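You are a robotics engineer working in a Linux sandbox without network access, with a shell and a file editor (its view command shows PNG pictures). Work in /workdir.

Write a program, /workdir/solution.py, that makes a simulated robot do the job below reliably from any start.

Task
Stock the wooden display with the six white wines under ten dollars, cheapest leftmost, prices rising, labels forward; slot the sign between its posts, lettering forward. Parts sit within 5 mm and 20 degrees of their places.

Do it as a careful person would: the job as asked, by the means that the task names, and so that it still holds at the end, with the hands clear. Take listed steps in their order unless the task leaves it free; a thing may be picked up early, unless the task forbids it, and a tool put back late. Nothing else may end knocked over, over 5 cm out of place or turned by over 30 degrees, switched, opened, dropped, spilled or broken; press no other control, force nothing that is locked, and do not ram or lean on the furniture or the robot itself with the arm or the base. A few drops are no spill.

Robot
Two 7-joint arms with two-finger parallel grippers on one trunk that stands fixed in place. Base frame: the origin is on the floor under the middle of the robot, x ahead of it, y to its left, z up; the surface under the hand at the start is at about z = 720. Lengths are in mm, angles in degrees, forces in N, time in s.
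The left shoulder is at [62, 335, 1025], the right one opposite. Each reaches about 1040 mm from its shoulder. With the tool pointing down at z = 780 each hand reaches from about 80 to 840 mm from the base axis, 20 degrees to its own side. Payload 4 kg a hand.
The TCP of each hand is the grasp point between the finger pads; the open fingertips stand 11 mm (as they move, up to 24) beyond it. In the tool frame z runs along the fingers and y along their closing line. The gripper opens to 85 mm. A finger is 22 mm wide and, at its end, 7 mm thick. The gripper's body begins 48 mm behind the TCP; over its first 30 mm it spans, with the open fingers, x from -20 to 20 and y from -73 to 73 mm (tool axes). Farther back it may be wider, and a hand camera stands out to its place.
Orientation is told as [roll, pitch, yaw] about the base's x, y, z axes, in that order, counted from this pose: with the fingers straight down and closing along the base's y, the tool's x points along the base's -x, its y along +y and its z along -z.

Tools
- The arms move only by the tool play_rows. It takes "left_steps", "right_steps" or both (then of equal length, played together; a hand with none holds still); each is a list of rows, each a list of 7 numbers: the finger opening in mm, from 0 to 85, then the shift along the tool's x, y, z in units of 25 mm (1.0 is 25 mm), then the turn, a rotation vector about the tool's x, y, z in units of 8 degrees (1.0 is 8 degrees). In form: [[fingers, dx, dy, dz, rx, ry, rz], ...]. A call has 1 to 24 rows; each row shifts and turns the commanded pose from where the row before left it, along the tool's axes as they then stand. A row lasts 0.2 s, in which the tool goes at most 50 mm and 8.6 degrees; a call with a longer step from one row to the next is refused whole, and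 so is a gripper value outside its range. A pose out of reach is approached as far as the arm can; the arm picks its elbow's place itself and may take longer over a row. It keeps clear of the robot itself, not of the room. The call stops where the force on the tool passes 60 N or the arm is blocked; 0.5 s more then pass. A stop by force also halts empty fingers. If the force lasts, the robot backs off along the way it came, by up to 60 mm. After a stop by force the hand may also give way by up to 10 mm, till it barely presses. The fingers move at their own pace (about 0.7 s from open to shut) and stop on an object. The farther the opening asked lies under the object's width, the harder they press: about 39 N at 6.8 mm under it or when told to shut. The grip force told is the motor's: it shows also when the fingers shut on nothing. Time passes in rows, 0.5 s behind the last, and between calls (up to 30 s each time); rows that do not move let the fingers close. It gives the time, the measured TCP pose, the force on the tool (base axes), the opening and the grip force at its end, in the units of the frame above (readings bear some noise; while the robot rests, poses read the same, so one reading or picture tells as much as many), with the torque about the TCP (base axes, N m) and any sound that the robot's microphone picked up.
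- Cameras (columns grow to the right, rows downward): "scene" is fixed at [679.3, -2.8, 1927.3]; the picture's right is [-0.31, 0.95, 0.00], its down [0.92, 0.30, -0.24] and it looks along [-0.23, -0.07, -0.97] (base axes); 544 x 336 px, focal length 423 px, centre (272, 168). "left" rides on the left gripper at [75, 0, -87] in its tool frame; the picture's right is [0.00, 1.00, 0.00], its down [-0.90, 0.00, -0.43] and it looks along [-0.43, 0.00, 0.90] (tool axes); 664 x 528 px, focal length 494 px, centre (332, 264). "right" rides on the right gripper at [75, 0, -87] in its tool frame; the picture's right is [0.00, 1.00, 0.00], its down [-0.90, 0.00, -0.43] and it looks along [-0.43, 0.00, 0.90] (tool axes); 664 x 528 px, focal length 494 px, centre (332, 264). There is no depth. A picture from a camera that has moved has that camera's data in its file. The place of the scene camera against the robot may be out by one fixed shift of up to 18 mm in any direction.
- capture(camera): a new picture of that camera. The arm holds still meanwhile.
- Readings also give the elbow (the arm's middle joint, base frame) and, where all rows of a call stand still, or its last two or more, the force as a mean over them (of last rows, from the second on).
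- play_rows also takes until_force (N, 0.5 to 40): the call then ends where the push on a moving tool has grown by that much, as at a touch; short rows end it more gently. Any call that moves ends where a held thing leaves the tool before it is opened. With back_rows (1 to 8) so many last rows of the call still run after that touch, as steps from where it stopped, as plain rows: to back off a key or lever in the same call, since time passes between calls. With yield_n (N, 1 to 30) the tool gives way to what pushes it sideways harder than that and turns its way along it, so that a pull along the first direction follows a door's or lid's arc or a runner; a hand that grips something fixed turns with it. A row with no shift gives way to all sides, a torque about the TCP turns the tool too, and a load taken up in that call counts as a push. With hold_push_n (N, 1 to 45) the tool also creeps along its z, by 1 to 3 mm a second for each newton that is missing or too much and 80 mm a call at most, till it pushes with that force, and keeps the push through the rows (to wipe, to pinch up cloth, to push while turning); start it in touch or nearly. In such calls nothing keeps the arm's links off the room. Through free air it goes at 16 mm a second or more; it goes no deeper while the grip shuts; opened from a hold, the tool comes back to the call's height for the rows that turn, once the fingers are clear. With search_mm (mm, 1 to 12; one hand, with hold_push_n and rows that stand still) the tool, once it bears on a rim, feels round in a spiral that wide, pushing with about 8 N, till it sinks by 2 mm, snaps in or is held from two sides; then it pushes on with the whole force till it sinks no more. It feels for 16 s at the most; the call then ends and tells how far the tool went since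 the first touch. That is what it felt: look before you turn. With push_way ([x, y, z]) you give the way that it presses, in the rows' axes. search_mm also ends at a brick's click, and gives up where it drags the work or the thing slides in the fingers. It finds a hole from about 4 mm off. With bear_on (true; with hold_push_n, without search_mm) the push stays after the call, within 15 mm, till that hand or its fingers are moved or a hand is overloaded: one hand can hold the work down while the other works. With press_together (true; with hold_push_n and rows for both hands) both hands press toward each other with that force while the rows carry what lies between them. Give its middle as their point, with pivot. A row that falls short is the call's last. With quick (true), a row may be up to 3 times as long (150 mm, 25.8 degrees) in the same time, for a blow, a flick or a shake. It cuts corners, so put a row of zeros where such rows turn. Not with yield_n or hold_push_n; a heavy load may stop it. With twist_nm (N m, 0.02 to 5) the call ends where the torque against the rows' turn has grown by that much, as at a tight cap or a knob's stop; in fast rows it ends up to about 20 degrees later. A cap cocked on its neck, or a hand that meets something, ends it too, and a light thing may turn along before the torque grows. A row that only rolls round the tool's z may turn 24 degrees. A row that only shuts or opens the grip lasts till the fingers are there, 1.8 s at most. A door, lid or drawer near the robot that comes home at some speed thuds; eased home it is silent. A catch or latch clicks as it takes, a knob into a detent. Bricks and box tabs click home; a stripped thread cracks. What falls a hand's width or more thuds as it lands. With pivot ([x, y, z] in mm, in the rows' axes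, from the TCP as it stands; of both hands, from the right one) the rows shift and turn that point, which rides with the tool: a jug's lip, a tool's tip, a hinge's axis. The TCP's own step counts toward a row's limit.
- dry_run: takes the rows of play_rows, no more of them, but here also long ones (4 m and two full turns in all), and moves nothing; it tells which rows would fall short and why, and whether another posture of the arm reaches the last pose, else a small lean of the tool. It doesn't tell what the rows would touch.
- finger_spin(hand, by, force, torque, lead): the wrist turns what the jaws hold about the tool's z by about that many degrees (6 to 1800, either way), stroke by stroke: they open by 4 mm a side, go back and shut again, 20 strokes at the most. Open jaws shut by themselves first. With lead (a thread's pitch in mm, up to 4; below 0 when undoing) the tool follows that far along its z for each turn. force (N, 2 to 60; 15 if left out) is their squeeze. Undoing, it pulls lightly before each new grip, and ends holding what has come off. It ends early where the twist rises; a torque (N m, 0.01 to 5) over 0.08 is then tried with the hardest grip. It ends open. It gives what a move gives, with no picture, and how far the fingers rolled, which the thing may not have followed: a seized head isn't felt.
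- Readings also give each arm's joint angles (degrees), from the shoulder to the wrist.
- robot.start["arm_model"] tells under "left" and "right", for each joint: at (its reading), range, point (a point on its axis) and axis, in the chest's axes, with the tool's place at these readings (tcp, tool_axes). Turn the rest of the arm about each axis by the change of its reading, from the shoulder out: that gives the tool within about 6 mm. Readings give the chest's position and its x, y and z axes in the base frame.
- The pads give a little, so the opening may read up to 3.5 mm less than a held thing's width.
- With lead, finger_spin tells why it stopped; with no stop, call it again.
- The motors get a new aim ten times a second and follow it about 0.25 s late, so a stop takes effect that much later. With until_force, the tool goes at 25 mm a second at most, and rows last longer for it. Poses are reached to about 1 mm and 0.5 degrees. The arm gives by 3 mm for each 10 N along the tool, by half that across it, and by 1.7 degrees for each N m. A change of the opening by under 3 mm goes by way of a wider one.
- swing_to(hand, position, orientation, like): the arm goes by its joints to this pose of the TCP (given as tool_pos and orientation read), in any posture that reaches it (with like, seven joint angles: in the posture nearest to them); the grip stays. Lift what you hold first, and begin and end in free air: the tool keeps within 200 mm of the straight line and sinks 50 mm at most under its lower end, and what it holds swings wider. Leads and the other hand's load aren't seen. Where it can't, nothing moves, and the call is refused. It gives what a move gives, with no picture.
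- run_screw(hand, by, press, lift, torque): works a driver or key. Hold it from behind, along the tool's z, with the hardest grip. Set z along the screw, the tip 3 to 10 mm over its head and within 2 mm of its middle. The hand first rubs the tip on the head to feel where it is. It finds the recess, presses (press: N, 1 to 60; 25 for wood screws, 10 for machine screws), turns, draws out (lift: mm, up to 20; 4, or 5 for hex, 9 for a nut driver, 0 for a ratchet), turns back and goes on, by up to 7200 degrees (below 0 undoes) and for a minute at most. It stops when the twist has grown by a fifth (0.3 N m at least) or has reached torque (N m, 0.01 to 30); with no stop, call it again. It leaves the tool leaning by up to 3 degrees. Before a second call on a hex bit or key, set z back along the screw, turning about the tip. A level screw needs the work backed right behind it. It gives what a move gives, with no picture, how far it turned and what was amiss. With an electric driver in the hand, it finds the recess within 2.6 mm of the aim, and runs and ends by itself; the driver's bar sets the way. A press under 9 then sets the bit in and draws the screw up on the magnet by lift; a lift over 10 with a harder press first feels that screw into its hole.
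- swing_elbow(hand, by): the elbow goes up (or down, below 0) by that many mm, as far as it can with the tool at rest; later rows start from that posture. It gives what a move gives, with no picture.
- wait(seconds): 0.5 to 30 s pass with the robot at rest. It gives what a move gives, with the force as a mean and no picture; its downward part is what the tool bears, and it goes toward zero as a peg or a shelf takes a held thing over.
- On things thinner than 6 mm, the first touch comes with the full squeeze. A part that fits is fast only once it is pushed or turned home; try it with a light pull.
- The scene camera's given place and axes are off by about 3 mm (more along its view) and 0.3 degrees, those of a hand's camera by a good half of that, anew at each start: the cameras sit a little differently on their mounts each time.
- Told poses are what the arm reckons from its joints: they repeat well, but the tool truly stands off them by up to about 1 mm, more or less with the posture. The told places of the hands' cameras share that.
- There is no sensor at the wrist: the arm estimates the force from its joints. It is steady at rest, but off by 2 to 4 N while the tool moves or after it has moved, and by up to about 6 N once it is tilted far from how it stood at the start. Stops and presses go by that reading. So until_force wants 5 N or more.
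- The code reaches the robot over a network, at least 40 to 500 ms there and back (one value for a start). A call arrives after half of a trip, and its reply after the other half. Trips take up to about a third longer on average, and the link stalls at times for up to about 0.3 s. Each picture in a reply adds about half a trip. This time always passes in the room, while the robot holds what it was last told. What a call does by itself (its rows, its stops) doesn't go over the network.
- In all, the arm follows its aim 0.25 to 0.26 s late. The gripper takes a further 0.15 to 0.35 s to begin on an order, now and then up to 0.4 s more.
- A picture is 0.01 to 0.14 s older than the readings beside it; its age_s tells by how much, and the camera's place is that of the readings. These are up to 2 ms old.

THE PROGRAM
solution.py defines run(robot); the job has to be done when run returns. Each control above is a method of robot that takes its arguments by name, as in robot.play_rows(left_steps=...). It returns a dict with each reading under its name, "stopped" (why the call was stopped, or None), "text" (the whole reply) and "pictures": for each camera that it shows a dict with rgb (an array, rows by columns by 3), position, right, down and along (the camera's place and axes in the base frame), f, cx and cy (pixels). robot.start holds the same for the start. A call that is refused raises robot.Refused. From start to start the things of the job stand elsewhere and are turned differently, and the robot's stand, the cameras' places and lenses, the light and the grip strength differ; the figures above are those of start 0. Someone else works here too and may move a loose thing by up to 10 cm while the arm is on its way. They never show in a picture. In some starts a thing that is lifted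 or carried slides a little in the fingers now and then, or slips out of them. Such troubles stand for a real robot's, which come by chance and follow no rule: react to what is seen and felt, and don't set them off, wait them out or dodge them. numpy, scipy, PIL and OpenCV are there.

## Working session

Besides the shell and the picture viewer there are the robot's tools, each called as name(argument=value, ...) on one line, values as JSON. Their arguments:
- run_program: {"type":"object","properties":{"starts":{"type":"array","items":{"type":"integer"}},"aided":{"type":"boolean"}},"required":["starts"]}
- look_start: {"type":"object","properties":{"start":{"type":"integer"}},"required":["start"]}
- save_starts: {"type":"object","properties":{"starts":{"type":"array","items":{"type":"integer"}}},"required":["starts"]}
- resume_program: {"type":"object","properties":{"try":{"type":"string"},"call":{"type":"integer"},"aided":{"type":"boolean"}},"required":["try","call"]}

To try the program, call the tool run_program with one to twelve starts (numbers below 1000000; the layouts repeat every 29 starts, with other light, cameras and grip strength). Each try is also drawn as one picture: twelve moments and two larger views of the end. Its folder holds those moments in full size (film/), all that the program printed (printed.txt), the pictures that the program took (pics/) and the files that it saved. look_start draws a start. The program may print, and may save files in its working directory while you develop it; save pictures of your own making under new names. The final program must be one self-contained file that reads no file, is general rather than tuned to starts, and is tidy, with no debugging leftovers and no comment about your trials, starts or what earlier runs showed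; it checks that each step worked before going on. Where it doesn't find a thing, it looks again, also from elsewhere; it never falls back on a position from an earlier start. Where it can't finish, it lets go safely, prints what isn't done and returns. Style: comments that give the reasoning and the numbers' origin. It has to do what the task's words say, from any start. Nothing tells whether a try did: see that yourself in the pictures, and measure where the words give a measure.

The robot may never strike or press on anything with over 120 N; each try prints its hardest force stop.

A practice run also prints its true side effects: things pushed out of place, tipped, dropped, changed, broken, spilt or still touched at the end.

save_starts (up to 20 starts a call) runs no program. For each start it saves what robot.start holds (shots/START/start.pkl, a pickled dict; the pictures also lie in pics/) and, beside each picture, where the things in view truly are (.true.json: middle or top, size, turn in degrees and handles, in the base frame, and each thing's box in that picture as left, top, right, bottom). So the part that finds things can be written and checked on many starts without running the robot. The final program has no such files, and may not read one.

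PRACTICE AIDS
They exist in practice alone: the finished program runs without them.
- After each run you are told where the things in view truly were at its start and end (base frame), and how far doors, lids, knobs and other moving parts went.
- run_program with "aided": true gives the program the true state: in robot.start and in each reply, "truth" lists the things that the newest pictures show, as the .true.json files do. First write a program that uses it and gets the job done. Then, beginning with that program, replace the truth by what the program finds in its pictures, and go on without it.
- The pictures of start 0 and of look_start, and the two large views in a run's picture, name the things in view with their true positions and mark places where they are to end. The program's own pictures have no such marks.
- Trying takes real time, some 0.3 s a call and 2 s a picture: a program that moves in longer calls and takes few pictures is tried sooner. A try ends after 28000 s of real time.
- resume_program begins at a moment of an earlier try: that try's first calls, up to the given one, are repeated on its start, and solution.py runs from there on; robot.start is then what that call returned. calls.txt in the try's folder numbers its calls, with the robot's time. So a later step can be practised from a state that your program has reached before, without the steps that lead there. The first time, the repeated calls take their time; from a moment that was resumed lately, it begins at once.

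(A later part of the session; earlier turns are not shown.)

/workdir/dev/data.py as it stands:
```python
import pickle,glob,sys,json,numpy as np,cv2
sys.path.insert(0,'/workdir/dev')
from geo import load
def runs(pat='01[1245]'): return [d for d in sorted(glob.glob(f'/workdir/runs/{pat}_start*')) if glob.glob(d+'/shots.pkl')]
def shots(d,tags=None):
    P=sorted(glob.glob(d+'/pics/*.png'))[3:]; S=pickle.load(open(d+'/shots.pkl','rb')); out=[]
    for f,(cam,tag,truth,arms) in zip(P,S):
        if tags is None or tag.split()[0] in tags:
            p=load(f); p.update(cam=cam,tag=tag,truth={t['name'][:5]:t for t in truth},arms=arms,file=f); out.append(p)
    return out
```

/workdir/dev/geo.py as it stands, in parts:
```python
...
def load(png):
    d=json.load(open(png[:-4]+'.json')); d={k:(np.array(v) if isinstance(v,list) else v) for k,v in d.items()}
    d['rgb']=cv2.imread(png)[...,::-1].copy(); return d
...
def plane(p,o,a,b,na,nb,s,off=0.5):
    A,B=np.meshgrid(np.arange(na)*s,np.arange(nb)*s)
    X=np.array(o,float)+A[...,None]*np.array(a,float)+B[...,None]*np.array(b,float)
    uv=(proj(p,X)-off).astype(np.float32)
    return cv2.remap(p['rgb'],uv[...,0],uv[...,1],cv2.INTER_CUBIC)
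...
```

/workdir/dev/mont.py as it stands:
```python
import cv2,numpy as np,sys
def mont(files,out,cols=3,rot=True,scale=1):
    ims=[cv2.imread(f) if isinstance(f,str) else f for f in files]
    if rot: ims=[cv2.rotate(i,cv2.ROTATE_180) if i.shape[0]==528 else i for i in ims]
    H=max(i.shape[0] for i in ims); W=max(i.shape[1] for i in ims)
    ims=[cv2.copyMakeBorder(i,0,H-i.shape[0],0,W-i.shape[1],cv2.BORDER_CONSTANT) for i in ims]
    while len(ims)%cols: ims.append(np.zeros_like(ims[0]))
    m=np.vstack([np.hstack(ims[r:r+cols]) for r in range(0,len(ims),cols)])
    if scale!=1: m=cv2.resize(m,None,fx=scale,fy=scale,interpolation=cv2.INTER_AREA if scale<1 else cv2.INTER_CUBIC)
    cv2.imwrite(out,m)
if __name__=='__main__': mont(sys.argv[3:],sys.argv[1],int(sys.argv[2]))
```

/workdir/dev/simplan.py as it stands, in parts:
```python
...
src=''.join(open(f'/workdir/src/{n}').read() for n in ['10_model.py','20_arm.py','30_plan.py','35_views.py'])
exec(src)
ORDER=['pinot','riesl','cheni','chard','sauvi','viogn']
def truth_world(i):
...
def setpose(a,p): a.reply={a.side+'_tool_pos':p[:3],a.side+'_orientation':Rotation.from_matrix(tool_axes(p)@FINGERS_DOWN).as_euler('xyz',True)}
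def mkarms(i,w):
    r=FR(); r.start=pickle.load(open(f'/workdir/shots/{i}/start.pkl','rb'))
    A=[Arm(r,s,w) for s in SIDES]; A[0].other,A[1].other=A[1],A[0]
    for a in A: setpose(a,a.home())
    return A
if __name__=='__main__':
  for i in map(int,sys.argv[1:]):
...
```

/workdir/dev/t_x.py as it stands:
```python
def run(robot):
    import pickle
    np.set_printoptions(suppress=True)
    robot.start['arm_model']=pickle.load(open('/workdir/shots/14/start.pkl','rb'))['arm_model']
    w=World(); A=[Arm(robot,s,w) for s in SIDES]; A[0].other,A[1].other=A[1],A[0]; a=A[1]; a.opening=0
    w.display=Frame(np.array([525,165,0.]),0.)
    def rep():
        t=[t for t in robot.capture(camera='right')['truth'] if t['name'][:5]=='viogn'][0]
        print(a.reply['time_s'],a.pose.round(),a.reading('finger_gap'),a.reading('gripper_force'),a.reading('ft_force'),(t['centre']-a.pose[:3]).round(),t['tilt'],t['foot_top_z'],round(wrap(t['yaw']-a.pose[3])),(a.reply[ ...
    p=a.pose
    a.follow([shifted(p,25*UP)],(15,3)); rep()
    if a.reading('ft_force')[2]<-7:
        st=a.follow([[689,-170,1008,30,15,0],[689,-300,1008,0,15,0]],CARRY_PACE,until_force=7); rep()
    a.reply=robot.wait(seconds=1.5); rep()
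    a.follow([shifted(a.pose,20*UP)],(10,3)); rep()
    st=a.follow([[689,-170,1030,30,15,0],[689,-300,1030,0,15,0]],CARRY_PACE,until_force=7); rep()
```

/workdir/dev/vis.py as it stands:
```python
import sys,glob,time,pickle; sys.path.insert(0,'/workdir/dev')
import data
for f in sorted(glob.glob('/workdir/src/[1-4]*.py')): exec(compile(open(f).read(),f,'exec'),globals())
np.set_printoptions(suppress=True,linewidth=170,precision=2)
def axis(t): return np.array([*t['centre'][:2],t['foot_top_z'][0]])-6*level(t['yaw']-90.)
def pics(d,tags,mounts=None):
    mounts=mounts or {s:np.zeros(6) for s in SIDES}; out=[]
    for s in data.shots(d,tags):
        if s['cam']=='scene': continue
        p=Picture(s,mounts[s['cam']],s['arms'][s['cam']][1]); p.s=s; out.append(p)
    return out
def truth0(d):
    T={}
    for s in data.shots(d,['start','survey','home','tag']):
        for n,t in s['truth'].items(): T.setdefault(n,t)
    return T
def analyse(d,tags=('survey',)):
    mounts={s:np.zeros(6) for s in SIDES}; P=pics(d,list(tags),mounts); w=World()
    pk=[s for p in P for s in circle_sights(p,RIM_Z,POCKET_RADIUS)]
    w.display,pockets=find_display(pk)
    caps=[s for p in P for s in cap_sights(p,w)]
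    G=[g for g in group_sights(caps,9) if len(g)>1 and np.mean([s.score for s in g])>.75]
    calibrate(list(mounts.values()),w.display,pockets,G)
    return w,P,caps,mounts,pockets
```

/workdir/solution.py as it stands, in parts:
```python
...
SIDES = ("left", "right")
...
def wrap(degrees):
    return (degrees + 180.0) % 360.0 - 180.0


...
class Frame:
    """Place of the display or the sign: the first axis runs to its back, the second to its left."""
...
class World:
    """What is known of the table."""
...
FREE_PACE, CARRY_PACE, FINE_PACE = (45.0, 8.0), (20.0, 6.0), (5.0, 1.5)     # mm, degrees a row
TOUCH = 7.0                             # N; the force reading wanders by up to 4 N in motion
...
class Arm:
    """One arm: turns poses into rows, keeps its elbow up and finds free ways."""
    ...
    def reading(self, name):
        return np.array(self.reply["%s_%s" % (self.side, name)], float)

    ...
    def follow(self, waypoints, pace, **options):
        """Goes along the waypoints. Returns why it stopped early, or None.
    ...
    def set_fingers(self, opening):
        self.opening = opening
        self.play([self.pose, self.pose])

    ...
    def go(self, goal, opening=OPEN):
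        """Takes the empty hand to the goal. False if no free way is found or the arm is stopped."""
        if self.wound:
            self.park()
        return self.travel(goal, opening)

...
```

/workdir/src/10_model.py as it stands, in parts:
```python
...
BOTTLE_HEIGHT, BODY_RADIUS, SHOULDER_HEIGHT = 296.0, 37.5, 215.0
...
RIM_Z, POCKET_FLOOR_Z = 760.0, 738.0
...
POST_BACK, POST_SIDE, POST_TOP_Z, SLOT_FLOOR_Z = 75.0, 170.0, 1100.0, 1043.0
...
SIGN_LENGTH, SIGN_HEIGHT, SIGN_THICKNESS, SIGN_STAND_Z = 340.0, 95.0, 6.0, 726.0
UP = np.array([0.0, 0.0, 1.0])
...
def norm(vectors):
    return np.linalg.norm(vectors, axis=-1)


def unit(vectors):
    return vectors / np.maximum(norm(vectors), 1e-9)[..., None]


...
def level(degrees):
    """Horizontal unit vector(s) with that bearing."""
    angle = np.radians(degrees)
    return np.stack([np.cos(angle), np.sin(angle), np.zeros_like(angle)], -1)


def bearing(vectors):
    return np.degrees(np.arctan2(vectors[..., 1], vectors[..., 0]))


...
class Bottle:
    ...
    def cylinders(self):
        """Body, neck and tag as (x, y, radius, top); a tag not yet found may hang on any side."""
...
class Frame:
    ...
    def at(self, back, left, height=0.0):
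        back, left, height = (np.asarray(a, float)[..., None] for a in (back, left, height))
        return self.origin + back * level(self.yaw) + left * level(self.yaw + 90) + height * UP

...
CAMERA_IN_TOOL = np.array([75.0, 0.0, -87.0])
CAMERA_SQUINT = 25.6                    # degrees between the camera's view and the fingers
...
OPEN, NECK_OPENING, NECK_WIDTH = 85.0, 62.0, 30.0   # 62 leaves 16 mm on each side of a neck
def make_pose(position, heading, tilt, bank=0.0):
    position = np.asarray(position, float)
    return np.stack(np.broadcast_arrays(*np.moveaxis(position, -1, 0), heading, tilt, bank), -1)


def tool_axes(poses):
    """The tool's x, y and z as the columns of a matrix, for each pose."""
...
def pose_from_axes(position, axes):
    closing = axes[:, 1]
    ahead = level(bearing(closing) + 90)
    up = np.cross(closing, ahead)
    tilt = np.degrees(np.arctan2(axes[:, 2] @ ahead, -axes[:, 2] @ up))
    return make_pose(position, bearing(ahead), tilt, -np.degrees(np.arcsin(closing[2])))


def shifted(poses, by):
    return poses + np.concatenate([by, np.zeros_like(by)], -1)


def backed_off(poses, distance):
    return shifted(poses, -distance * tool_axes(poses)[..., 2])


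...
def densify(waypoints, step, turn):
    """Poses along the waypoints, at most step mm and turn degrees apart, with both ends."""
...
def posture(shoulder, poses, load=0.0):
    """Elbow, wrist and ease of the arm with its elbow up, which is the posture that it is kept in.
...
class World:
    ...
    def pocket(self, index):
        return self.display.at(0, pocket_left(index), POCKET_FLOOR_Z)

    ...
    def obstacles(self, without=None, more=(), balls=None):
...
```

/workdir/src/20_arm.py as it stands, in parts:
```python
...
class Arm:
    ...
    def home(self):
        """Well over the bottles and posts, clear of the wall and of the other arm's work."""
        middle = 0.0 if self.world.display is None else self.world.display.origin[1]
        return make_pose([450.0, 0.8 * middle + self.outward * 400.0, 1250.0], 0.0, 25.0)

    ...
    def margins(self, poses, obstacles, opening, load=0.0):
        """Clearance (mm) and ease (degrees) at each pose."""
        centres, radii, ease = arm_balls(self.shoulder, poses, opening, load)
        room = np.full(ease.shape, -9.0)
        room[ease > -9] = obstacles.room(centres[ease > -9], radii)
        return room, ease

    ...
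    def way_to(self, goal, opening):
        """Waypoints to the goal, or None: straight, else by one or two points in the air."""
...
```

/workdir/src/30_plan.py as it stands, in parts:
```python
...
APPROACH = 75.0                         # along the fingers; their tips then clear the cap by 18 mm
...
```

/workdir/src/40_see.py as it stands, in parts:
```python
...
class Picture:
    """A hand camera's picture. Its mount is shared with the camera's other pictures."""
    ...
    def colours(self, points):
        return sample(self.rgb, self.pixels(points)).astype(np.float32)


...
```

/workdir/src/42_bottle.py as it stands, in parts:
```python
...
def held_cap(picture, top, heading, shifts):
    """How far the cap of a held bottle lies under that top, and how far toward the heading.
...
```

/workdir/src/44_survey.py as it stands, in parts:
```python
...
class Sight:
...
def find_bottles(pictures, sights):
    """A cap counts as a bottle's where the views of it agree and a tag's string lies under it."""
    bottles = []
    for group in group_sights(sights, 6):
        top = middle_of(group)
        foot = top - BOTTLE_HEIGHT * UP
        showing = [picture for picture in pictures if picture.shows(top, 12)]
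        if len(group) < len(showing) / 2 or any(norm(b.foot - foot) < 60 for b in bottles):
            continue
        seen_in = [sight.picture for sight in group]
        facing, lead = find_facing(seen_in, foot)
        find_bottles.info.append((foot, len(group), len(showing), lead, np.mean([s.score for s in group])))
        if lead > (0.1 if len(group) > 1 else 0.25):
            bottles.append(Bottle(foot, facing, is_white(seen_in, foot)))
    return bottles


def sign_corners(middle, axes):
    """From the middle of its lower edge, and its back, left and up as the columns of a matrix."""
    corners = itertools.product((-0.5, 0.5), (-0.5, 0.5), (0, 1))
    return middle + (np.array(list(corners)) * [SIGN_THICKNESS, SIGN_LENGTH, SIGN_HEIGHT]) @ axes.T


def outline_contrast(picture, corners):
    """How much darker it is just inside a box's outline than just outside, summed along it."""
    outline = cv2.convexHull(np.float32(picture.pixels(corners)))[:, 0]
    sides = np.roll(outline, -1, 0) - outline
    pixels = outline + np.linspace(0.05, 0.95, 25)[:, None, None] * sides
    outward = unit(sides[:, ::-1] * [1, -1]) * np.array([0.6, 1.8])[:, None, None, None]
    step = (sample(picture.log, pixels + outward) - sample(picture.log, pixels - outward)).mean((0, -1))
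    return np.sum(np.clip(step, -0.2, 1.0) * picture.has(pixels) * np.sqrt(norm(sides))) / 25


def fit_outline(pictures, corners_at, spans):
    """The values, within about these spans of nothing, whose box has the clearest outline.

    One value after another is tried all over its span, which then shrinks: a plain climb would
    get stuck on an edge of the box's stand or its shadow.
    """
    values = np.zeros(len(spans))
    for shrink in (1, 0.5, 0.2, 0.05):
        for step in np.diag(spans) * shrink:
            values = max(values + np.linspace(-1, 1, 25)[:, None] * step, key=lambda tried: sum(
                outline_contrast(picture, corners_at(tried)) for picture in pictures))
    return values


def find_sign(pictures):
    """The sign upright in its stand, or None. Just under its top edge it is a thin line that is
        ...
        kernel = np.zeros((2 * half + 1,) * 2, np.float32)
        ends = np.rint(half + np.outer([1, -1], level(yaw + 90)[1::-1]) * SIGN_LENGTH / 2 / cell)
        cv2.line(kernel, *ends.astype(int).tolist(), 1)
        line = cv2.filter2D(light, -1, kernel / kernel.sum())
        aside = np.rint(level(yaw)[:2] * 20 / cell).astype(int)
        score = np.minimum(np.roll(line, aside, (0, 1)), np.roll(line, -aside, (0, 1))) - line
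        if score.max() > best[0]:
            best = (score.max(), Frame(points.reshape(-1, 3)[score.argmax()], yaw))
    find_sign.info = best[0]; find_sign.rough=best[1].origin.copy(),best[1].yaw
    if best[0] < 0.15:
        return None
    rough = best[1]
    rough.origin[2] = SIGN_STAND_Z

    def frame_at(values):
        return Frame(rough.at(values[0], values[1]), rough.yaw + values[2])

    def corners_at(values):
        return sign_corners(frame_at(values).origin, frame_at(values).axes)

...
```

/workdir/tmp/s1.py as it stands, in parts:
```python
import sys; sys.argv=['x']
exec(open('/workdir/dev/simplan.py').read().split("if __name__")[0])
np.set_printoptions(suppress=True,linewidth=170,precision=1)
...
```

```bash
cd /workdir && cat > tmp/s2.py <<'EOF'
import sys; sys.argv=['x']
exec(open('/workdir/dev/simplan.py').read().split("if __name__")[0].replace("exec(src)","exec(src.replace('    return elbow, wrist, ease','    posture.c=np.array([elbow_bend,wrist_bend,forearm_roll,hand_roll,bearing(span),outward,torque])\\n    return elbow, wrist, ease'))"))
np.set_printoptions(suppress=True,linewidth=170,precision=0)
st=pickle.load(open('shots/0/start.pkl','rb')); print(st['arm_model']['left']['range'])
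for i in (5,16,14):
    w=truth_world(i); A=mkarms(i,w)
    for k,n in enumerate(ORDER): w.names[n].foot=w.pocket(k); w.names[n].facing=180.
    print(i,w.display.origin)
    for a,h in ((A[0],-90),(A[1],90)):
        ob=a.obstacles(w.sign)
        for t in (20,35,45,55,65):
            s=''
            for p in (w.sign.at(0,0,83),w.display.at(75,0,1043+83),w.display.at(75,0,1112+83)):
                r,e=a.margins(make_pose(p,h,t)[None],ob,40.); s+=f' r{r[0]:.0f} e{e[0]:.0f} {posture.c.ravel()[:4]}'
            print(a.side[0],t,s)
EOF
python tmp/s2.py
```

```text
[[-175.0, 175.0], [-126.0, 126.0], [-175.0, 175.0], [2.0, 145.0], [-175.0, 175.0], [-117.0, 117.0], [-175.0, 175.0]]
5 [625. -85.   0.]
l 20  r63 e19 [100.  29. -31.  75.] r-9 e-14 [  0. 109. -19.  56.] r-9 e-14 [  0. 113. -19.  55.]
l 35  r65 e19 [110.  29. -77. 126.] r-9 e-14 [  0. 101. -33.  58.] r-9 e-14 [  0. 105. -34.  55.]
l 45  r66 e10 [114.  38. -97. 150.] r-9 e-14 [  0.  96. -43.  60.] r-9 e-14 [  0. 100. -43.  57.]
l 55  r48 e-5 [ 117.   51. -106.  165.] r47 e11 [ 25.  83. -53.  75.] r-9 e-14 [  0.  95. -53.  59.]
l 65  r-9 e-15 [ 118.   63. -109.  175.] r30 e24 [ 38.  78. -65.  87.] r141 e9 [ 23.  84. -63.  74.]
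r 20  r63 e18 [ 117.   28.   43. -106.] r-9 e-14 [  0. 115.  22. -67.] r-9 e-14 [  0. 119.  22. -66.]
r 35  r19 e15 [ 122.   36.   72. -145.] r-9 e-14 [  0. 110.  37. -68.] r-9 e-14 [  0. 113.  38. -65.]
r 45  r-32 e-1 [ 124.   45.   81. -161.] r65 e10 [ 24.  97.  45. -79.] r-9 e-14 [  0. 110.  49. -65.]
r 55  r-9 e-11 [ 123.   55.   84. -171.] r47 e21 [ 35.  92.  55. -88.] r161 e-3 [ 11. 103.  57. -72.]
r 65  r-9 e-19 [ 122.   65.   84. -179.] r30 e23 [ 43.  90.  65. -96.] r149 e15 [ 29.  96.  66. -84.]
16 [575. -35.   0.]
l 20  r63 e13 [114.  23. -42.  87.] r-9 e-14 [  0. 112. -20.  57.] r-9 e-14 [  0. 116. -20.  55.]
l 35  r65 e14 [124.  29. -93. 145.] r81 e15 [ 29.  91. -33.  68.] r-9 e-14 [  0. 108. -35.  56.]
l 45  r66 e-6 [ 128.   41. -106.  166.] r65 e29 [ 43.  82. -44.  77.] r137 e9 [ 23.  94. -43.  66.]
l 55  r-9 e-19 [ 130.   55. -110.  179.] r47 e35 [ 53.  78. -55.  88.] r127 e26 [ 40.  85. -54.  78.]
l 65  r-9 e-13 [ 130.   67. -109. -173.] r30 e36 [ 60.  77. -67.  99.] r125 e32 [ 51.  81. -65.  89.]
r 20  r63 e12 [ 122.   22.   50. -103.] r107 e-4 [ 10. 109.  20. -64.] r-9 e-14 [  0. 118.  22. -60.]
r 35  r19 e7 [ 129.   32.   90. -153.] r81 e22 [ 37.  91.  34. -75.] r-9 e-10 [  4. 110.  37. -61.]
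r 45  r-9 e-11 [ 132.   44.   99. -171.] r65 e28 [ 48.  85.  45. -84.] r129 e17 [ 31.  96.  45. -73.]
r 55  r-9 e-17 [133.  55. 100. 177.] r47 e31 [ 56.  82.  55. -93.] r124 e23 [ 43.  90.  55. -83.]
r 65  r-9 e-9 [132.  66.  98. 169.] r30 e31 [  62.   82.   66. -102.] r123 e26 [ 53.  87.  65. -92.]
14 [525. 165.   0.]
l 20  r63 e-2 [140.  21. -65. 139.] r107 e19 [ 50.  94. -20.  81.] r117 e3 [ 30. 110. -21.  75.]
l 35  r-9 e-13 [143.  35. -83. 173.] r81 e23 [ 58.  90. -35.  91.] r113 e12 [ 43. 101. -36.  83.]
l 45  r-9 e-15 [ 143.   44.  -83. -175.] r65 e24 [ 64.  89. -45.  98.] r112 e15 [ 51.  98. -45.  89.]
l 55  r48 e-8 [ 140.   52.  -79. -168.] r47 e23 [ 68.  90. -54. 105.] r112 e16 [ 58.  97. -55.  96.]
l 65  r8 e-3 [ 137.   60.  -74. -163.] r30 e21 [ 73.  92. -63. 113.] r114 e16 [ 64.  97. -63. 103.]
r 20  r63 e14 [102.  24.  27. -56.] r-9 e-14 [  0. 108.  17. -47.] r-9 e-14 [  0. 112.  17. -45.]
r 35  r19 e11 [ 114.   21.   99. -132.] r81 e11 [ 25.  86.  30. -56.] r-9 e-14 [  0. 102.  30. -47.]
r 45  r-32 e-1 [ 121.   35.  124. -161.] r65 e30 [ 44.  73.  41. -68.] r135 e11 [ 25.  85.  39. -57.]
r 55  r-9 e-15 [ 125.   51.  131. -175.] r47 e42 [ 56.  66.  55. -81.] r124 e29 [ 43.  73.  51. -71.]
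r 65  r-9 e-17 [127.  68. 132. 177.] r30 e46 [ 65.  64.  70. -96.] r120 e42 [ 56.  68.  65. -85.]
```

```bash
cd /workdir && cat > src/50_sign.py <<'EOF'


# ---------------------------------------------------------------------------------------------
# Planning the sign's move
# ---------------------------------------------------------------------------------------------

SIGN_GRIP = SIGN_HEIGHT - 12.0          # the pads lie on the board, the tilted palm just over it
SIGN_OPENING = 40.0
SLOT_END = 171.0                        # from the display's middle: 1 mm of play at each end
ENTRY_PITCH, ENTRY_DEPTH = 4.0, 12.0    # one corner is that deep while the other is as far above


@dataclass
class SignGrip:
    """How the sign sits in a hand: the middle of its lower edge and its axes, in tool axes."""
    arm: Arm
    pose: np.ndarray                    # of the tool, at the sign's stand
    middle: np.ndarray
    axes: np.ndarray
    lean: float                         # toward the robot over the slot, where the reach needs it

    def sign_at(self, pose):
        return pose[:3] + tool_axes(pose) @ self.middle, tool_axes(pose) @ self.axes

    def pose_for(self, back, out, height, pitch):
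        """Tool pose that has the sign's lower corner on the arm's own side at that place of the
        display's frame, and the other end raised by the pitch. The deeper, the less it may lean."""
        display, end = self.arm.world.display, self.arm.outward
        lean = self.lean * np.interp(POST_TOP_Z - height, [ENTRY_DEPTH, 45], [1, 0.25])
        turn = Rotation.from_euler("xy", [-end * pitch, -lean], degrees=True).as_matrix()
        axes = display.axes @ turn
        middle = display.at(back, end * out, height) - end * SIGN_LENGTH / 2 * axes[:, 1]
        tool = axes @ self.axes.T
        return pose_from_axes(middle - tool @ self.middle, tool)

    def way_up(self):
        """Out of the stand, up in front of the bottles, over them and to just before the posts."""
        before = self.pose_for(POST_BACK - 45, SLOT_END - 6, POST_TOP_Z + ENTRY_DEPTH, ENTRY_PITCH)
        over_caps = self.pose_for(-90, SIGN_LENGTH / 2, POCKET_FLOOR_Z + BOTTLE_HEIGHT + 40, 0)
        return [shifted(self.pose, 130 * UP), over_caps, before]

    def way_in(self):
        return [self.pose_for(POST_BACK, SLOT_END - 6, POST_TOP_Z + ENTRY_DEPTH, ENTRY_PITCH),
                self.pose_for(POST_BACK, SLOT_END, POST_TOP_Z - ENTRY_DEPTH, 0),
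                self.pose_for(POST_BACK, SIGN_LENGTH / 2, SLOT_FLOOR_Z, 0)]


def sign_grips(world, arms):
    """(worth, grip) for grips of the top edge, over the sign's weight, the best first.

    The fingers must lie in the sign's plane. They are tilted along it, away from the arm's side:
    the more so, the lower the wrist stays at the posts, and the more it is twisted at the stand.
    """
    found = []
    for arm, tilt, lean in itertools.product(arms, np.arange(0.0, 52.0, 3.0), (0.0, 4.0, 8.0, 12.0)):
        pose = make_pose(world.sign.at(0, 0, SIGN_GRIP), world.sign.yaw - 90 * arm.outward, tilt)
        to_tool = tool_axes(pose).T
        grip = SignGrip(arm, pose, to_tool @ (-SIGN_GRIP * UP), to_tool @ world.sign.axes, lean)
        poses = densify([backed_off(pose, APPROACH), pose] + grip.way_up() + grip.way_in(), 20, 5)
        room, ease = arm.margins(poses, arm.obstacles(world.sign, arm.other.home()), SIGN_OPENING)
        if room.min() > 8:
            found.append((min(ease.min(), 8) + min(room.min(), 30) / 4 - lean / 3 - tilt / 50, grip, ease.min(), room.min()))
    return sorted(found, key=lambda option: -option[0])
EOF
cat > tmp/s1.py <<'EOF'
import sys; sys.argv=['x']
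exec(open('/workdir/dev/simplan.py').read().split("if __name__")[0]); exec(open('src/50_sign.py').read())
np.set_printoptions(suppress=True,linewidth=170,precision=1)
def show(i,w,A):
    for k,n in enumerate(ORDER): w.names[n].foot=w.pocket(k); w.names[n].facing=180.
    G=sign_grips(w,A)
    print(i,w.display.origin[:2],' | '.join('%s t%.0f l%.0f e%.0f r%.0f'%(g.arm.side[0],g.pose[4],g.lean,e,r) for _,g,e,r in G[:3]))
for i in (0,1,2,3,5,6,8,10,14):
    w=truth_world(i); show(i,w,mkarms(i,w))
for x in (525,575,625):
  for y in (-135,-85,15,115,165,215):
    w=truth_world(0); d=np.array([x,y,0])-w.display.origin
    for b in w.bottles: b.foot=b.foot+d
    w.display.origin+=d; w.sign.origin+=d; show('v',w,mkarms(0,w))
EOF
python tmp/s1.py
```

```text
0 [575.  15.] l t33 l4 e10 r68 | l t36 l4 e8 r68 | l t24 l8 e8 r66
1 [575. -35.] r t33 l4 e9 r32 | l t36 l4 e11 r68 | r t30 l4 e7 r47
2 [525. -35.] l t30 l0 e9 r68 | r t18 l4 e8 r66 | r t21 l4 e8 r66
3 [525.  15.] l t27 l0 e7 r67 | l t21 l4 e9 r66 | r t21 l4 e8 r66
5 [625. -85.] l t48 l12 e5 r38 | l t48 l8 e4 r38 | r t36 l12 e9 r16
6 [575. -85.] r t27 l4 e8 r63 | r t30 l4 e7 r47 | r t18 l8 e10 r65
8 [525.  65.] r t33 l0 e9 r32 | r t27 l4 e9 r63 | r t30 l4 e11 r47
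10 [575.  65.] l t30 l4 e8 r67 | l t33 l4 e7 r68 | l t21 l8 e12 r66
14 [525. 165.] r t33 l8 e9 r31 | l t0 l8 e7 r65 | r t33 l12 e9 r32
v [ 525. -135.] l t39 l0 e7 r69 | l t36 l4 e13 r68 | l t39 l4 e10 r68
v [525. -85.] l t36 l0 e9 r68 | l t30 l4 e10 r67 | l t33 l4 e12 r68
v [525.  15.] r t30 l0 e8 r48 | l t18 l4 e8 r66 | l t21 l4 e8 r66
v [525. 115.] r t33 l4 e8 r32 | l t3 l8 e8 r65 | l t6 l8 e9 r65
v [525. 165.] l t0 l8 e7 r65 | r t33 l8 e7 r31 | r t33 l12 e10 r32
v [525. 215.] l t3 l4 e2 r65 | l t0 l8 e3 r65 | l t0 l4 e1 r65
v [ 575. -135.] r t18 l8 e10 r65 | r t21 l8 e9 r66 | r t27 l4 e7 r63
v [575. -85.] r t30 l4 e8 r47 | r t33 l4 e7 r32 | r t21 l8 e12 r66
v [575.  15.] l t33 l4 e10 r68 | l t36 l4 e8 r68 | l t24 l8 e8 r66
v [575. 115.] l t27 l4 e7 r67 | l t15 l8 e8 r65 | l t18 l8 e10 r65
v [575. 165.] l t15 l8 e8 r65 | l t18 l8 e7 r65 | l t12 l8 e7 r65
v [575. 215.] l t12 l8 e7 r65 | l t0 l12 e8 r66 | l t3 l12 e9 r66
v [ 625. -135.] r t33 l12 e8 r32 | r t36 l12 e11 r16 | r t30 l12 e4 r48
v [625. -85.] l t48 l8 e4 r38 | r t33 l12 e5 r32 | r t36 l12 e10 r16
v [625.  15.] l t39 l12 e10 r70 | l t42 l8 e6 r68 | l t42 l12 e7 r70
v [625. 115.] l t36 l8 e7 r67 | l t33 l12 e10 r69 | l t36 l12 e11 r69
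v [625. 165.] l t36 l8 e7 r67 | l t30 l12 e9 r68 | l t33 l12 e12 r69
v [625. 215.] l t30 l12 e8 r68 | l t33 l12 e10 r69 | l t36 l12 e9 r69
```

```bash
cd /workdir && cat > src/35_views.py <<'EOF'


# ---------------------------------------------------------------------------------------------
# Where to look from
# ---------------------------------------------------------------------------------------------

# Views of the whole table for either arm: the camera's x, its distance outward from the display's
# middle, its height, its heading (outward) and its slant. They overlap widely, and the headings
# differ, so that the cameras' mounting errors can be told from the things' places.
SURVEY = [(470, 130, 1390, -20, 5), (320, 60, 1490, -45, 10), (520, 150, 1370, -75, 8),
          (590, 240, 1490, 5, 20), (570, 360, 1490, 10, 10), (370, 450, 1490, 15, 10),
          (380, 430, 1410, -15, 0), (380, 270, 1480, 0, 5)]
TAG_MIDDLE = (43.5, 158.0)              # the price: out from the bottle's axis, and over its foot
TAG_LEAN = 8.5                          # degrees that a tag leans back against the shoulder
FOCAL = 490.0                           # pixels, about, for either hand's camera


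def tag_frame(foot, facing):
    """Middle of the price on a tag, with the tag's right, its up and its normal."""
    lean = np.radians(TAG_LEAN)
    out, right = level(facing), level(facing + 90)
    normal = out * np.cos(lean) + UP * np.sin(lean)
    return foot + TAG_MIDDLE[0] * out + TAG_MIDDLE[1] * UP, right, np.cross(normal, right), normal


def in_sight(obstacles, eyes, points):
    """Whether nothing stands between each eye and its point."""
    eyes, points = np.broadcast_arrays(eyes, points)
    steps = np.arange(8.0, 330.0, 12.0)[:, None]
    steps = np.minimum(steps, norm(eyes - points)[..., None, None])
    along = points[..., None, :] + steps * unit(eyes - points)[..., None, :]
    return obstacles.room(along, 0.0) > 0


def random_views(point, nearest, farthest):
    """Poses, with their cameras' places, that have the point in the picture's upper part, which
    the fingers leave free."""
    low, high = [-180, -10, 5, -0.5, nearest], [180, 95, CAMERA_SQUINT, 0.5, farthest]
    heading, tilt, squint, aside, distance = np.random.default_rng(0).uniform(low, high, (40000, 5)).T
    poses = make_pose(point, heading, tilt)
    sight = unit(np.stack([-np.tan(np.radians(squint)), aside, np.ones_like(aside)], -1))
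    eyes = point - distance[:, None] * np.einsum("nij,nj->ni", tool_axes(poses), sight)
    poses[:, :3] = eyes - tool_axes(poses) @ CAMERA_IN_TOOL
    return poses, eyes


def ranked_views(arm, poses, sharpness, obstacles):
    """(worth, arm, pose) of the free ones: sharp, roomy, easy and near home is best."""
    room, ease = np.min([arm.margins(poses, each, OPEN) for each in obstacles], axis=0)
    worth = (np.minimum(sharpness, 1.5) + np.minimum(room, 60) / 150 + np.minimum(ease, 20) / 100
             - norm(poses[:, :4] - arm.home()[:4]) / 2000)
    return [(worth[k], arm, poses[k]) for k in np.argsort(-worth) if room[k] > 25 and ease[k] > 3]


def tag_views(world, arms, bottle, foot, facing):
    """Views of the tag of a bottle so stood, the best first. Prices read from 0.45 pixels a mm."""
    middle, right, up, normal = tag_frame(foot, facing)
    poses, eyes = random_views(middle, 170, 450)
    sharpness = FOCAL * (unit(eyes - middle) @ normal) / np.maximum(norm(eyes - middle), 220)
    things = world.obstacles(without=bottle)
    found = []
    for arm in arms:
        good = np.flatnonzero((sharpness > 0.5) & (posture(arm.shoulder, poses)[2] > 3))
        for end in (-17, 17):
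            good = good[in_sight(things, eyes[good], middle + end * right - 8 * up)]
        obstacles = arm.obstacles(bottle, arm.other.home())
        obstacles.cylinders = np.vstack([obstacles.cylinders, Bottle(foot).cylinders()])
        found += ranked_views(arm, poses[good], sharpness[good], [obstacles])
    return sorted(found, key=lambda view: -view[0])


def slot_views(arm, other_at):
    """Views of the sign from its front, all the way down, clear of the other arm at these poses."""
    display = arm.world.display
    corners = display.at(POST_BACK, [-175, 175] * 2, np.repeat([SLOT_FLOOR_Z + 30, POST_TOP_Z + 110], 2))
    middle = corners.mean(0)
    poses, eyes = random_views(middle, 300, 650)
    x, y, z = np.moveaxis((corners - eyes[:, None]) @ tool_axes(poses), -1, 0)
    squint = np.degrees(np.arctan2(-x, z))
    framed = ((squint > 0) & (squint < 32) & (abs(y) < 0.6 * np.hypot(x, z))).all(-1)
    sharpness = FOCAL * (unit(middle - eyes) @ level(display.yaw)) / norm(middle - eyes)
    good = framed & (sharpness > 0.3) & (posture(arm.shoulder, poses)[2] > 3)
    return ranked_views(arm, poses[good], sharpness[good], [arm.obstacles(other_at=p) for p in other_at])
EOF
cat >> tmp/s1.py <<'EOF'
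print()
for i in (0,1,2,3,5,6,8,10,14):
    w=truth_world(i); A=mkarms(i,w)
    for k,n in enumerate(ORDER): w.names[n].foot=w.pocket(k); w.names[n].facing=180.
    g=sign_grips(w,A)[0][1]; V=slot_views(g.arm.other,g.way_up()[-1:]+g.way_in())
    setpose(g.arm,g.way_up()[-1]); p=V[0][2]
    print(i,g.arm.side,len(V),'%.2f'%V[0][0],p,(p[:3]+tool_axes(p)@CAMERA_IN_TOOL-w.display.origin),g.arm.other.way_to(p,85.) is not None)
EOF
python tmp/s1.py | tail -9; for d in runs/014_start5 runs/015_start*; do echo $d $(tail -1 $d/calls.txt) $(tail -1 $d/printed.txt); done
```

```text
0 left 153 1.61 [ 423.2  -18.8 1208.9    5.4   72.7    0. ] [-212.2  -39.5 1306.4] True
1 right 116 1.43 [ 402.8  -34.7 1197.8    2.8   89.2    0. ] [-258.1   -3.9 1274. ] True
2 left 101 1.61 [ 373.2  -68.8 1208.9    5.4   72.7    0. ] [-212.2  -39.5 1306.4] True
3 left 96 1.45 [ 357.   -61.4 1205.3   12.    82.7    0. ] [-243.1  -92.4 1290.7] True
5 left 278 1.49 [ 452.8  -84.7 1197.8    2.8   89.2    0. ] [-258.1   -3.9 1274. ] True
6 right 73 1.46 [ 396.9    7.5 1149.8   -9.9   90.5    0. ] [-264.4  107.5 1224.1] True
8 right 88 1.37 [ 371.6   97.6 1288.    -6.8   61.4    0. ] [-193.7   37.4 1395.5] True
10 left 144 1.61 [ 423.2   31.2 1208.9    5.4   72.7    0. ] [-212.2  -39.5 1306.4] True
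14 right 70 1.61 [ 405.6  100.2 1136.1   12.8   91.6    0. ] [-206.3  -84.5 1208.6] True
runs/014_start5 307 518.4 s play_rows left 0 [3, 0, 0, 5, 5, 0]
runs/015_start11 210 385.6 s play_rows left 0 [0, 0, 0, 0, 0, 0]
runs/015_start14 227 365.0 s play_rows left 0 [0, 0, 0, 0, 0, 0, 0]
runs/015_start17 225 442.2 s play_rows left 0 [0, 0, 0, 0, 0, 0, 0]
runs/015_start35 152 224.6 s capture !! CHANGED chard [ 522. -114. 720.] 174 -> [ 522. -114. 720.] 174 21 [717.0, 1029.0] shot 47
runs/015_start39 237 423.8 s play_rows left 0 [0, 0, 0, 0, 1, 0, 1]
runs/015_start42 200 410.1 s play_rows left 0 [0, 0, 0, 0, 0, 0]
runs/015_start48 212 379.4 s play_rows left 0 [0, 1, 0, 0, 0, 1]
runs/015_start7 231 354.1 s play_rows left 0 [4, 0, 0, 2, 0, 0]
```

```bash
cd /workdir && python - <<'EOF'
import re
s=open('src/44_survey.py').read()
s=s.replace('''def outline_contrast(picture, corners):
    """How much darker it is just inside a box's outline than just outside, summed along it."""''','''def outline_contrast(picture, corners, band):
    """How much darker a band (pixels) inside a box's outline is than one outside, summed along it."""''')
s=s.replace("np.array([0.6, 1.8])[:, None, None, None]","band * np.array([0.12, 0.37, 0.62, 0.87])[:, None, None, None]")
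s=s.replace('''    for shrink in (1, 0.5, 0.2, 0.05):''','''    for shrink, band in ((1, 12), (0.5, 8), (0.25, 4), (0.12, 2.4), (0.05, 2.4)):''')
s=s.replace("outline_contrast(picture, corners_at(tried)) for","outline_contrast(picture, corners_at(tried), band) for")
s=s.replace("    find_sign.info = best[0]; find_sign.rough=best[1].origin.copy(),best[1].yaw\n","")
s=s.replace("        find_bottles.info.append((foot, len(group), len(showing), lead, np.mean([s.score for s in group])))\n","")
open('src/44_survey.py','w').write(s)
s=open('src/42_bottle.py').read()
s=re.sub(r"    held_cap.info = .*\n","",s)
open('src/42_bottle.py','w').write(s)
s=open('src/35_views.py').read()
s=s.replace("    return ranked_views(arm, poses[good], sharpness[good], [arm.obstacles(other_at=p) for p in other_at])","    obstacles = [arm.obstacles(other_at=pose) for pose in other_at]\n    return ranked_views(arm, poses[good], np.minimum(sharpness[good], 0.9), obstacles)")
open('src/35_views.py','w').write(s)
s=open('src/50_sign.py').read()
s=s.replace(", grip, ease.min(), room.min()))",", grip))")
s=s.replace('''    def pose_for(self''','''    def refit(self, picture):
        """Corrects the grip by a picture. Between the pads the sign can only slide and turn."""
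        pose = self.arm.pose
        middle, axes = self.sign_at(pose)

        def placed(values):
            turned = axes @ Rotation.from_euler("x", values[1], degrees=True).as_matrix()
            pinch = middle + axes @ [0, values[2], SIGN_GRIP + values[0]]
            return pinch - SIGN_GRIP * turned[:, 2], turned

        values = fit_outline([picture], lambda tried: sign_corners(*placed(tried)), [18, 10, 15])
        middle, axes = placed(values)
        self.middle, self.axes = (middle - pose[:3]) @ tool_axes(pose), tool_axes(pose).T @ axes
        return values

    def pose_for(self''')
open('src/50_sign.py','w').write(s)
EOF
cat > tmp/t21.py <<'EOF'
import sys; sys.path.insert(0,'dev')
from vis import *
M=pickle.load(open('tmp/mounts.pkl','rb'))
for d in M:
    T=truth0(d); P=pics(d,['survey'],M[d]); t0=time.time(); S=find_sign(P); c=np.array(T['chalk']['centre'][:2]); print(d[-11:],S.origin[:2]-c,'%.2f %.0fs'%(S.yaw,time.time()-t0))
EOF
python tmp/t21.py
cat > dev/t_x.py <<'EOF'

def run(robot):
    import pickle
    np.set_printoptions(suppress=True,precision=1)
    robot.start['arm_model']=pickle.load(open('/workdir/shots/11/start.pkl','rb'))['arm_model']
    M=[m for d,m in pickle.load(open('/workdir/tmp/mounts.pkl','rb')).items() if d.endswith('015_start11')][0]
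    w=World(); A=[Arm(robot,s,w) for s in SIDES]; A[0].other,A[1].other=A[1],A[0]
    T={t['name'][:5]:t for t in robot.capture(camera='scene')['truth']}
    s=np.array(T['chalk']['centre'][:2])
    w.sign=Frame(np.array([*s,726.]),0.); w.display=Frame(np.array([s[0]+210,s[1],0.]),0.)
    for n,t in T.items():
        if n!='chalk': w.bottles.append(Bottle(np.array([*t['centre'][:2],t['foot_top_z'][0]])-6*level(t['yaw']-90.),wrap(t['yaw']-90.)))
    g=sign_grips(w,A)[0][1]; a=g.arm; o=a.other; print(a.side,g.pose,g.lean)
    def rep(tag,cam,fit=False):
        r=robot.capture(camera=cam); t=[t for t in r['truth'] if t['name'][:5]=='chalk']; t=t[0] if t else {}
        v=g.refit(Picture(r['pictures'][cam],M[cam],85.)) if fit else ''
        m,ax=g.sign_at(a.pose); c=m+47.5*ax[:,2]
        print(tag,a.reading('finger_gap'),a.reading('ft_force'),a.reading('torque')*10,'fit',v,'est',c-w.display.origin,'pitch %.1f'%np.degrees(np.arcsin(ax[2,1])),'true',np.array(t.get('centre',0))-w.display.origin,t.get('yaw'),t.get('tilt'),t.get('foot_top_z'),(a.reply['stopped'] or '')[:60])
    print(a.go(backed_off(g.pose,APPROACH),SIGN_OPENING)); rep('pre',a.side)
    a.follow([g.pose],CARRY_PACE,until_force=TOUCH); rep('at',a.side)
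    a.set_fingers(0); rep('grip',a.side)
    sign=w.sign; w.sign=None
    W=g.way_up(); a.follow(W[:1],CARRY_PACE); rep('lift','scene')
    a.follow(W[1:],CARRY_PACE)
    for _,_,p in slot_views(o,W[-1:]+g.way_in())[:40:8]:
        if o.go(p): break
    print(o.pose); rep('before',o.side,True)
    for tag,args in (('hover',(165,1112,4)),('in',(165,1088,4)),('slide',(172.5,1088,4)),('level',(172.5,1088,0)),('down',(170,1060,0)),('seat',(170,1038,0))):
        a.follow([g.pose_for(POST_BACK,*args)],FINE_PACE,until_force=TOUCH); rep(tag,o.side,True)
    a.set_fingers(SIGN_OPENING); a.follow([backed_off(a.pose,APPROACH)],CARRY_PACE); rep('free',o.side)
EOF
cat src/[1-5]*.py dev/t_x.py > solution.py
```

```text
012_start16 [-0.57 -0.1 ] 0.03 2s
/014_start5 [-0.55 -0.9 ] -0.06 2s
015_start11 [-0.03 -0.25] 0.28 2s
015_start14 [-0.03 -0.04] -0.12 2s
015_start17 [0.18 0.49] -0.01 2s
015_start35 [ 0.8  -0.96] 0.02 2s
015_start39 [-1.18  0.14] -0.04 2s
015_start42 [-0.75 -0.75] 0.03 2s
015_start48 [0.25 0.05] -0.00 2s
/015_start7 [1.   1.44] 0.00 2s
```

resume_program(try="015_start11", call=210, aided=true)

```text
start 11: the program ran to its end; ended at 435 s after 32 calls; force stops 0; side effects: none; picture: runs/021_start11/film.png
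truly, at the start (base frame, mm): pinot gris bottle middle [419.0, 297.0, 868.0], turned 78.0 degrees; riesling bottle middle [485.0, -340.0, 868.0], turned -154.0 degrees; chenin blanc bottle middle [793.0, -336.0, 868.0], turned -94.0 degrees; chardonnay bottle middle [452.0, 125.0, 868.0], turned 118.0 degrees; sauvignon blanc bottle middle [683.0, 386.0, 868.0], turned 24.0 degrees; viognier bottle middle [343.0, -311.0, 868.0], turned -12.0 degrees; chalkboard sign middle [365.0, 65.0, 773.0], turned -90.0 degrees; muscadet bottle middle [339.0, -183.0, 868.0], turned -114.0 degrees; merlot bottle middle [339.0, 443.0, 868.0], turned -76.0 degrees
truly, at the end (base frame, mm): pinot gris bottle middle [569.0, 291.0, 886.0], turned -90.0 degrees; riesling bottle middle [570.0, 201.0, 886.0], turned -89.0 degrees; chenin blanc bottle middle [569.0, 111.0, 886.0], turned -90.0 degrees; chardonnay bottle middle [571.0, 20.0, 886.0], turned -89.0 degrees; sauvignon blanc bottle middle [571.0, -69.0, 886.0], turned -90.0 degrees; viognier bottle middle [570.0, -159.0, 886.0], turned -90.0 degrees; chalkboard sign middle [650.0, 66.0, 1092.0], turned -90.0 degrees; muscadet bottle middle [339.0, -183.0, 868.0], turned -114.0 degrees
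left [365.  65. 809. -90.  30.   0.] 4.0
True
pre 40.5 [-0.7 -2.  -0.9] [2.1 1.3 3.3] fit  est [-211.9   37.   837.9] pitch -0.0 true [-210.    0.  773.] -90.0 0 [726.0, 821.0] 
at 40.5 [ 1.1 -3.  -1.3] [2.6 3.  1.6] fit  est [-209.9    0.4  773.4] pitch -0.1 true [-210.    0.  773.] -90.0 0 [726.0, 821.0] 
grip 6.1 [ 0.6 -2.1 -0.2] [2.8 3.  1.4] fit  est [-210.     0.3  773.8] pitch -0.1 true [-210.    0.  774.] -90.0 0 [726.0, 821.0] 
lift 6.1 [-2.  -2.6 -2.9] [ 1.4 -2.1  1.8] fit  est [-209.7    0.5  902.9] pitch 0.0 true [-210.    0.  903.] -90.0 0 [855.0, 951.0] 
[ 417.   -63.9 1248.5   19.6   70.6   -0. ]
before 6.1 [ 0.8 -0.1 -3.3] [-2.2  2.5 -0.6] fit [ 1.1 -0.  -1. ] est [  26.3   -2.2 1172.1] pitch -4.1 true [  27.   -2. 1170.] -91.0 6 [1111.0, 1230.0] 
hover 6.1 [-0.6 -3.  -2.4] [2.5 1.8 1. ] fit [-0.5  0.5 -0.5] est [  70.8   -1.6 1171.2] pitch -3.7 true [  71.   -1. 1170.] -90.0 6 [1111.0, 1229.0] 
in 6.1 [-0.1 -2.  -2.2] [1.1 2.  1.6] fit [ 0.5 -0.2  0. ] est [  70.9   -1.6 1147.1] pitch -4.0 true [  71.   -1. 1146.] -90.0 6 [1086.0, 1206.0] 
slide 6.1 [ 0.2 -5.4 -2.8] [-0.5  2.6  2.4] fit [-0.2 -0.2  0.7] est [  70.2    4.3 1148.1] pitch -4.6 true [  71.    4. 1147.] -91.0 6 [1086.0, 1208.0] 
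level 6.1 [ 0.  -7.7 -0.8] [1.9 1.5 2.5] fit [-0.3 -0.3 -0.4] est [  72.     0.6 1135.2] pitch -0.4 true [  72.    1. 1134.] -90.0 4 [1086.0, 1183.0] 
down 6.1 [ 0.6 -6.8 -1.3] [-0.4  0.9  2.3] fit [-12.8  -0.4  -0.1] est [  74.3    0.3 1095. ] pitch -0.3 true [  74.    1. 1107.] -90.0 2 [1059.0, 1154.0] 
seat 6.1 [ 2.6 -6.8 -0.9] [-1.3  1.9  1.4] fit [10.6 -0.8 -0.4] est [  74.    -0.7 1096.1] pitch -0.9 true [  74.    1. 1097.] -90.0 1 [1049.0, 1146.0] 
free 40.1 [ 0.2 -1.9 -0.6] [2.1 1.4 2.2] fit  est [  73.1   39.2 1159.3] pitch -0.7 true [  75.    1. 1092.] -90.0 0 [1045.0, 1140.0]
```

```bash
cd /workdir && ls runs/021_start11/pics/*.png | tr '\n' ' '; python dev/mont.py tmp/m.png 2 $(ls runs/021_start11/pics/*right.png | sed -n '1p;5p;6p;8p')
```

```text
runs/021_start11/pics/249_scene.png runs/021_start11/pics/252_left.png runs/021_start11/pics/254_left.png runs/021_start11/pics/256_left.png runs/021_start11/pics/258_scene.png runs/021_start11/pics/265_right.png runs/021_start11/pics/267_right.png runs/021_start11/pics/269_right.png runs/021_start11/pics/272_right.png runs/021_start11/pics/274_right.png runs/021_start11/pics/276_right.png runs/021_start11/pics/278_right.png runs/021_start11/pics/281_right.png 
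```

View /workdir/tmp/m.png

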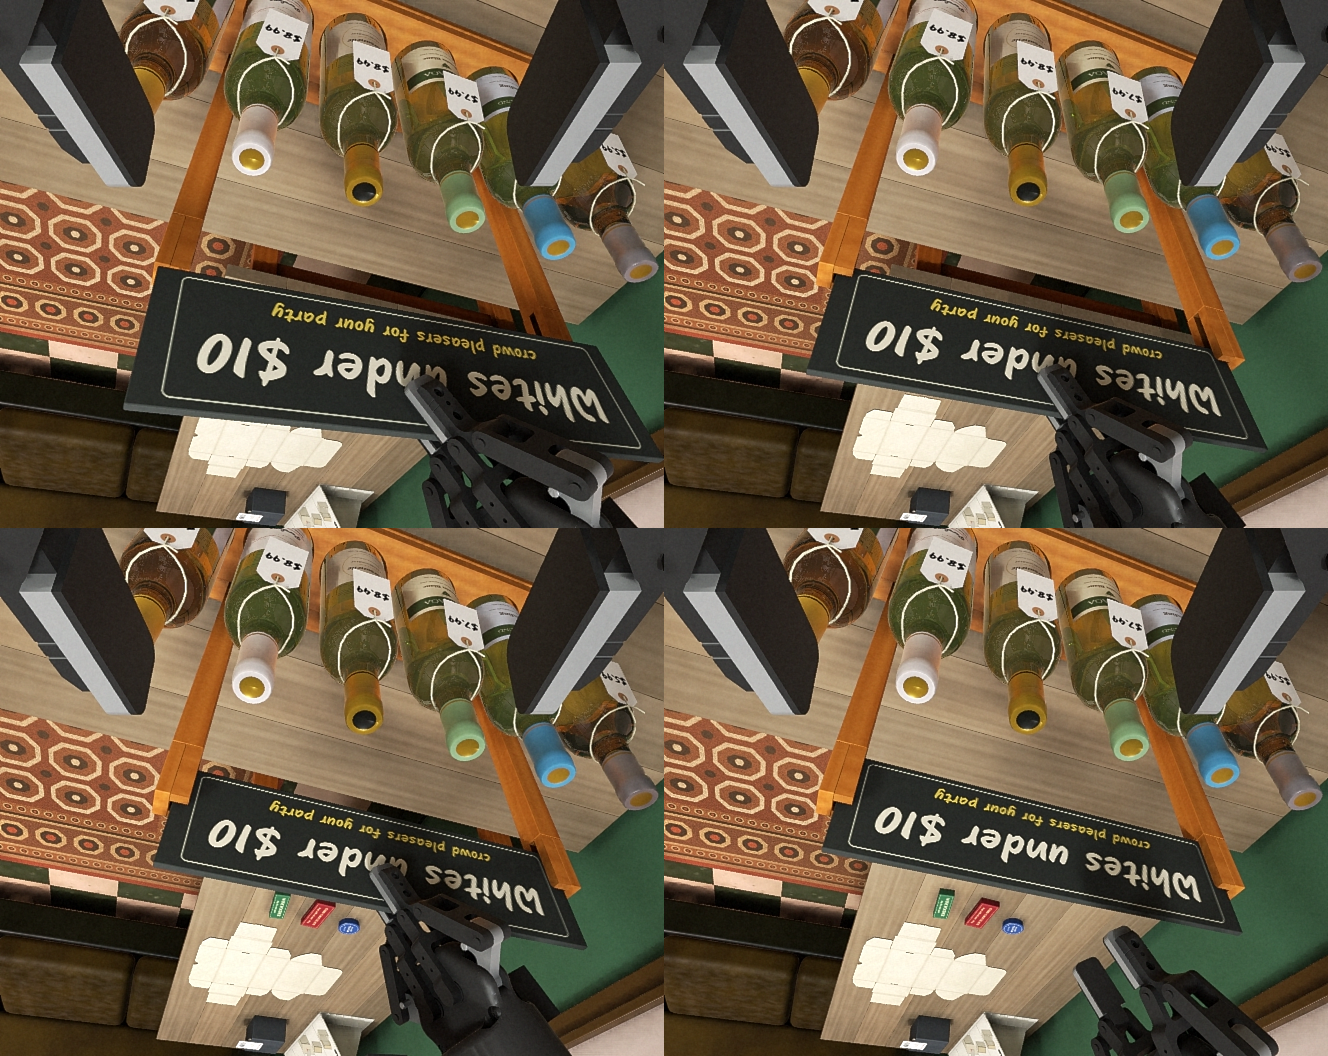

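```bash
cd /workdir && python - <<'EOF'
s=open('src/44_survey.py').read()
s=s.replace('''def outline_contrast(picture, corners, band):
    """How much darker a band (pixels) inside a box's outline is than one outside, summed along it."""''','''def outline_contrast(picture, corners):
    """How much darker it is just inside a box's outline than just outside, summed along it."""''')
s=s.replace("band * np.array([0.12, 0.37, 0.62, 0.87])[:, None, None, None]","np.array([0.6, 1.8])[:, None, None, None]")
s=s.replace('''    for shrink, band in ((1, 12), (0.5, 8), (0.25, 4), (0.12, 2.4), (0.05, 2.4)):''','''    for shrink in (1, 0.5, 0.2, 0.05):''')
s=s.replace("outline_contrast(picture, corners_at(tried), band) for","outline_contrast(picture, corners_at(tried)) for")
open('src/44_survey.py','w').write(s)
EOF
cat > tmp/t22.py <<'EOF'
import sys; sys.path.insert(0,'dev')
from vis import *
from geo import load
M=[m for d,m in pickle.load(open('/workdir/tmp/mounts.pkl','rb')).items() if d.endswith('015_start11')][0]
p=Picture(load('runs/021_start11/pics/281_right.png'),M['right'],85.)
l=np.arange(190,-190,-.33333); u=np.arange(65,-65,-.33333)
pts=np.array([647,66,1092.5])+l[:,None]*level(90.)+u[:,None,None]*UP
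im=p.colours(pts); cv2.imwrite('tmp/a.png',np.uint8(im[...,::-1]))
g=im.mean(-1)
for c in (-100,0,100):
    pr=g[:,abs(l-c)<20].mean(1); k=[i for i in range(3,len(u)-3) if pr[i]==pr[i-3:i+4].max() and pr[i]>70 and 30<abs(u[i])<46]; e=np.gradient(pr); print(c,u[k],pr[k], u[np.argmin(e[:70])],u[-70+np.argmax(e[-70:])])
for c in (-20,0,28):
    pr=g[abs(u-c)<5].mean(0); k=[i for i in range(3,len(l)-3) if pr[i]==pr[i-3:i+4].max() and pr[i]>70 and 145<abs(l[i])<165]; print(c,l[k],pr[k])
EOF
python tmp/t22.py
```

```text
-100 [ 42.33 -40.33] [191.89 154.09] 52.00012999999986 -45.66556000000122
0 [ 42.   -40.67] [185.32 147.9 ] 52.00012999999986 -45.66556000000122
100 [ 42.   -40.67] [120.74 127.86] 51.66679999999985 -45.998890000001225
-20 [ 163.67  158.   -155.   -160.66] [ 73.31  70.32 105.4  117.53]
0 [-155.   -160.66] [120.28 138.39]
28 [ 153.33 -155.  ] [ 81.88 172.12]
```

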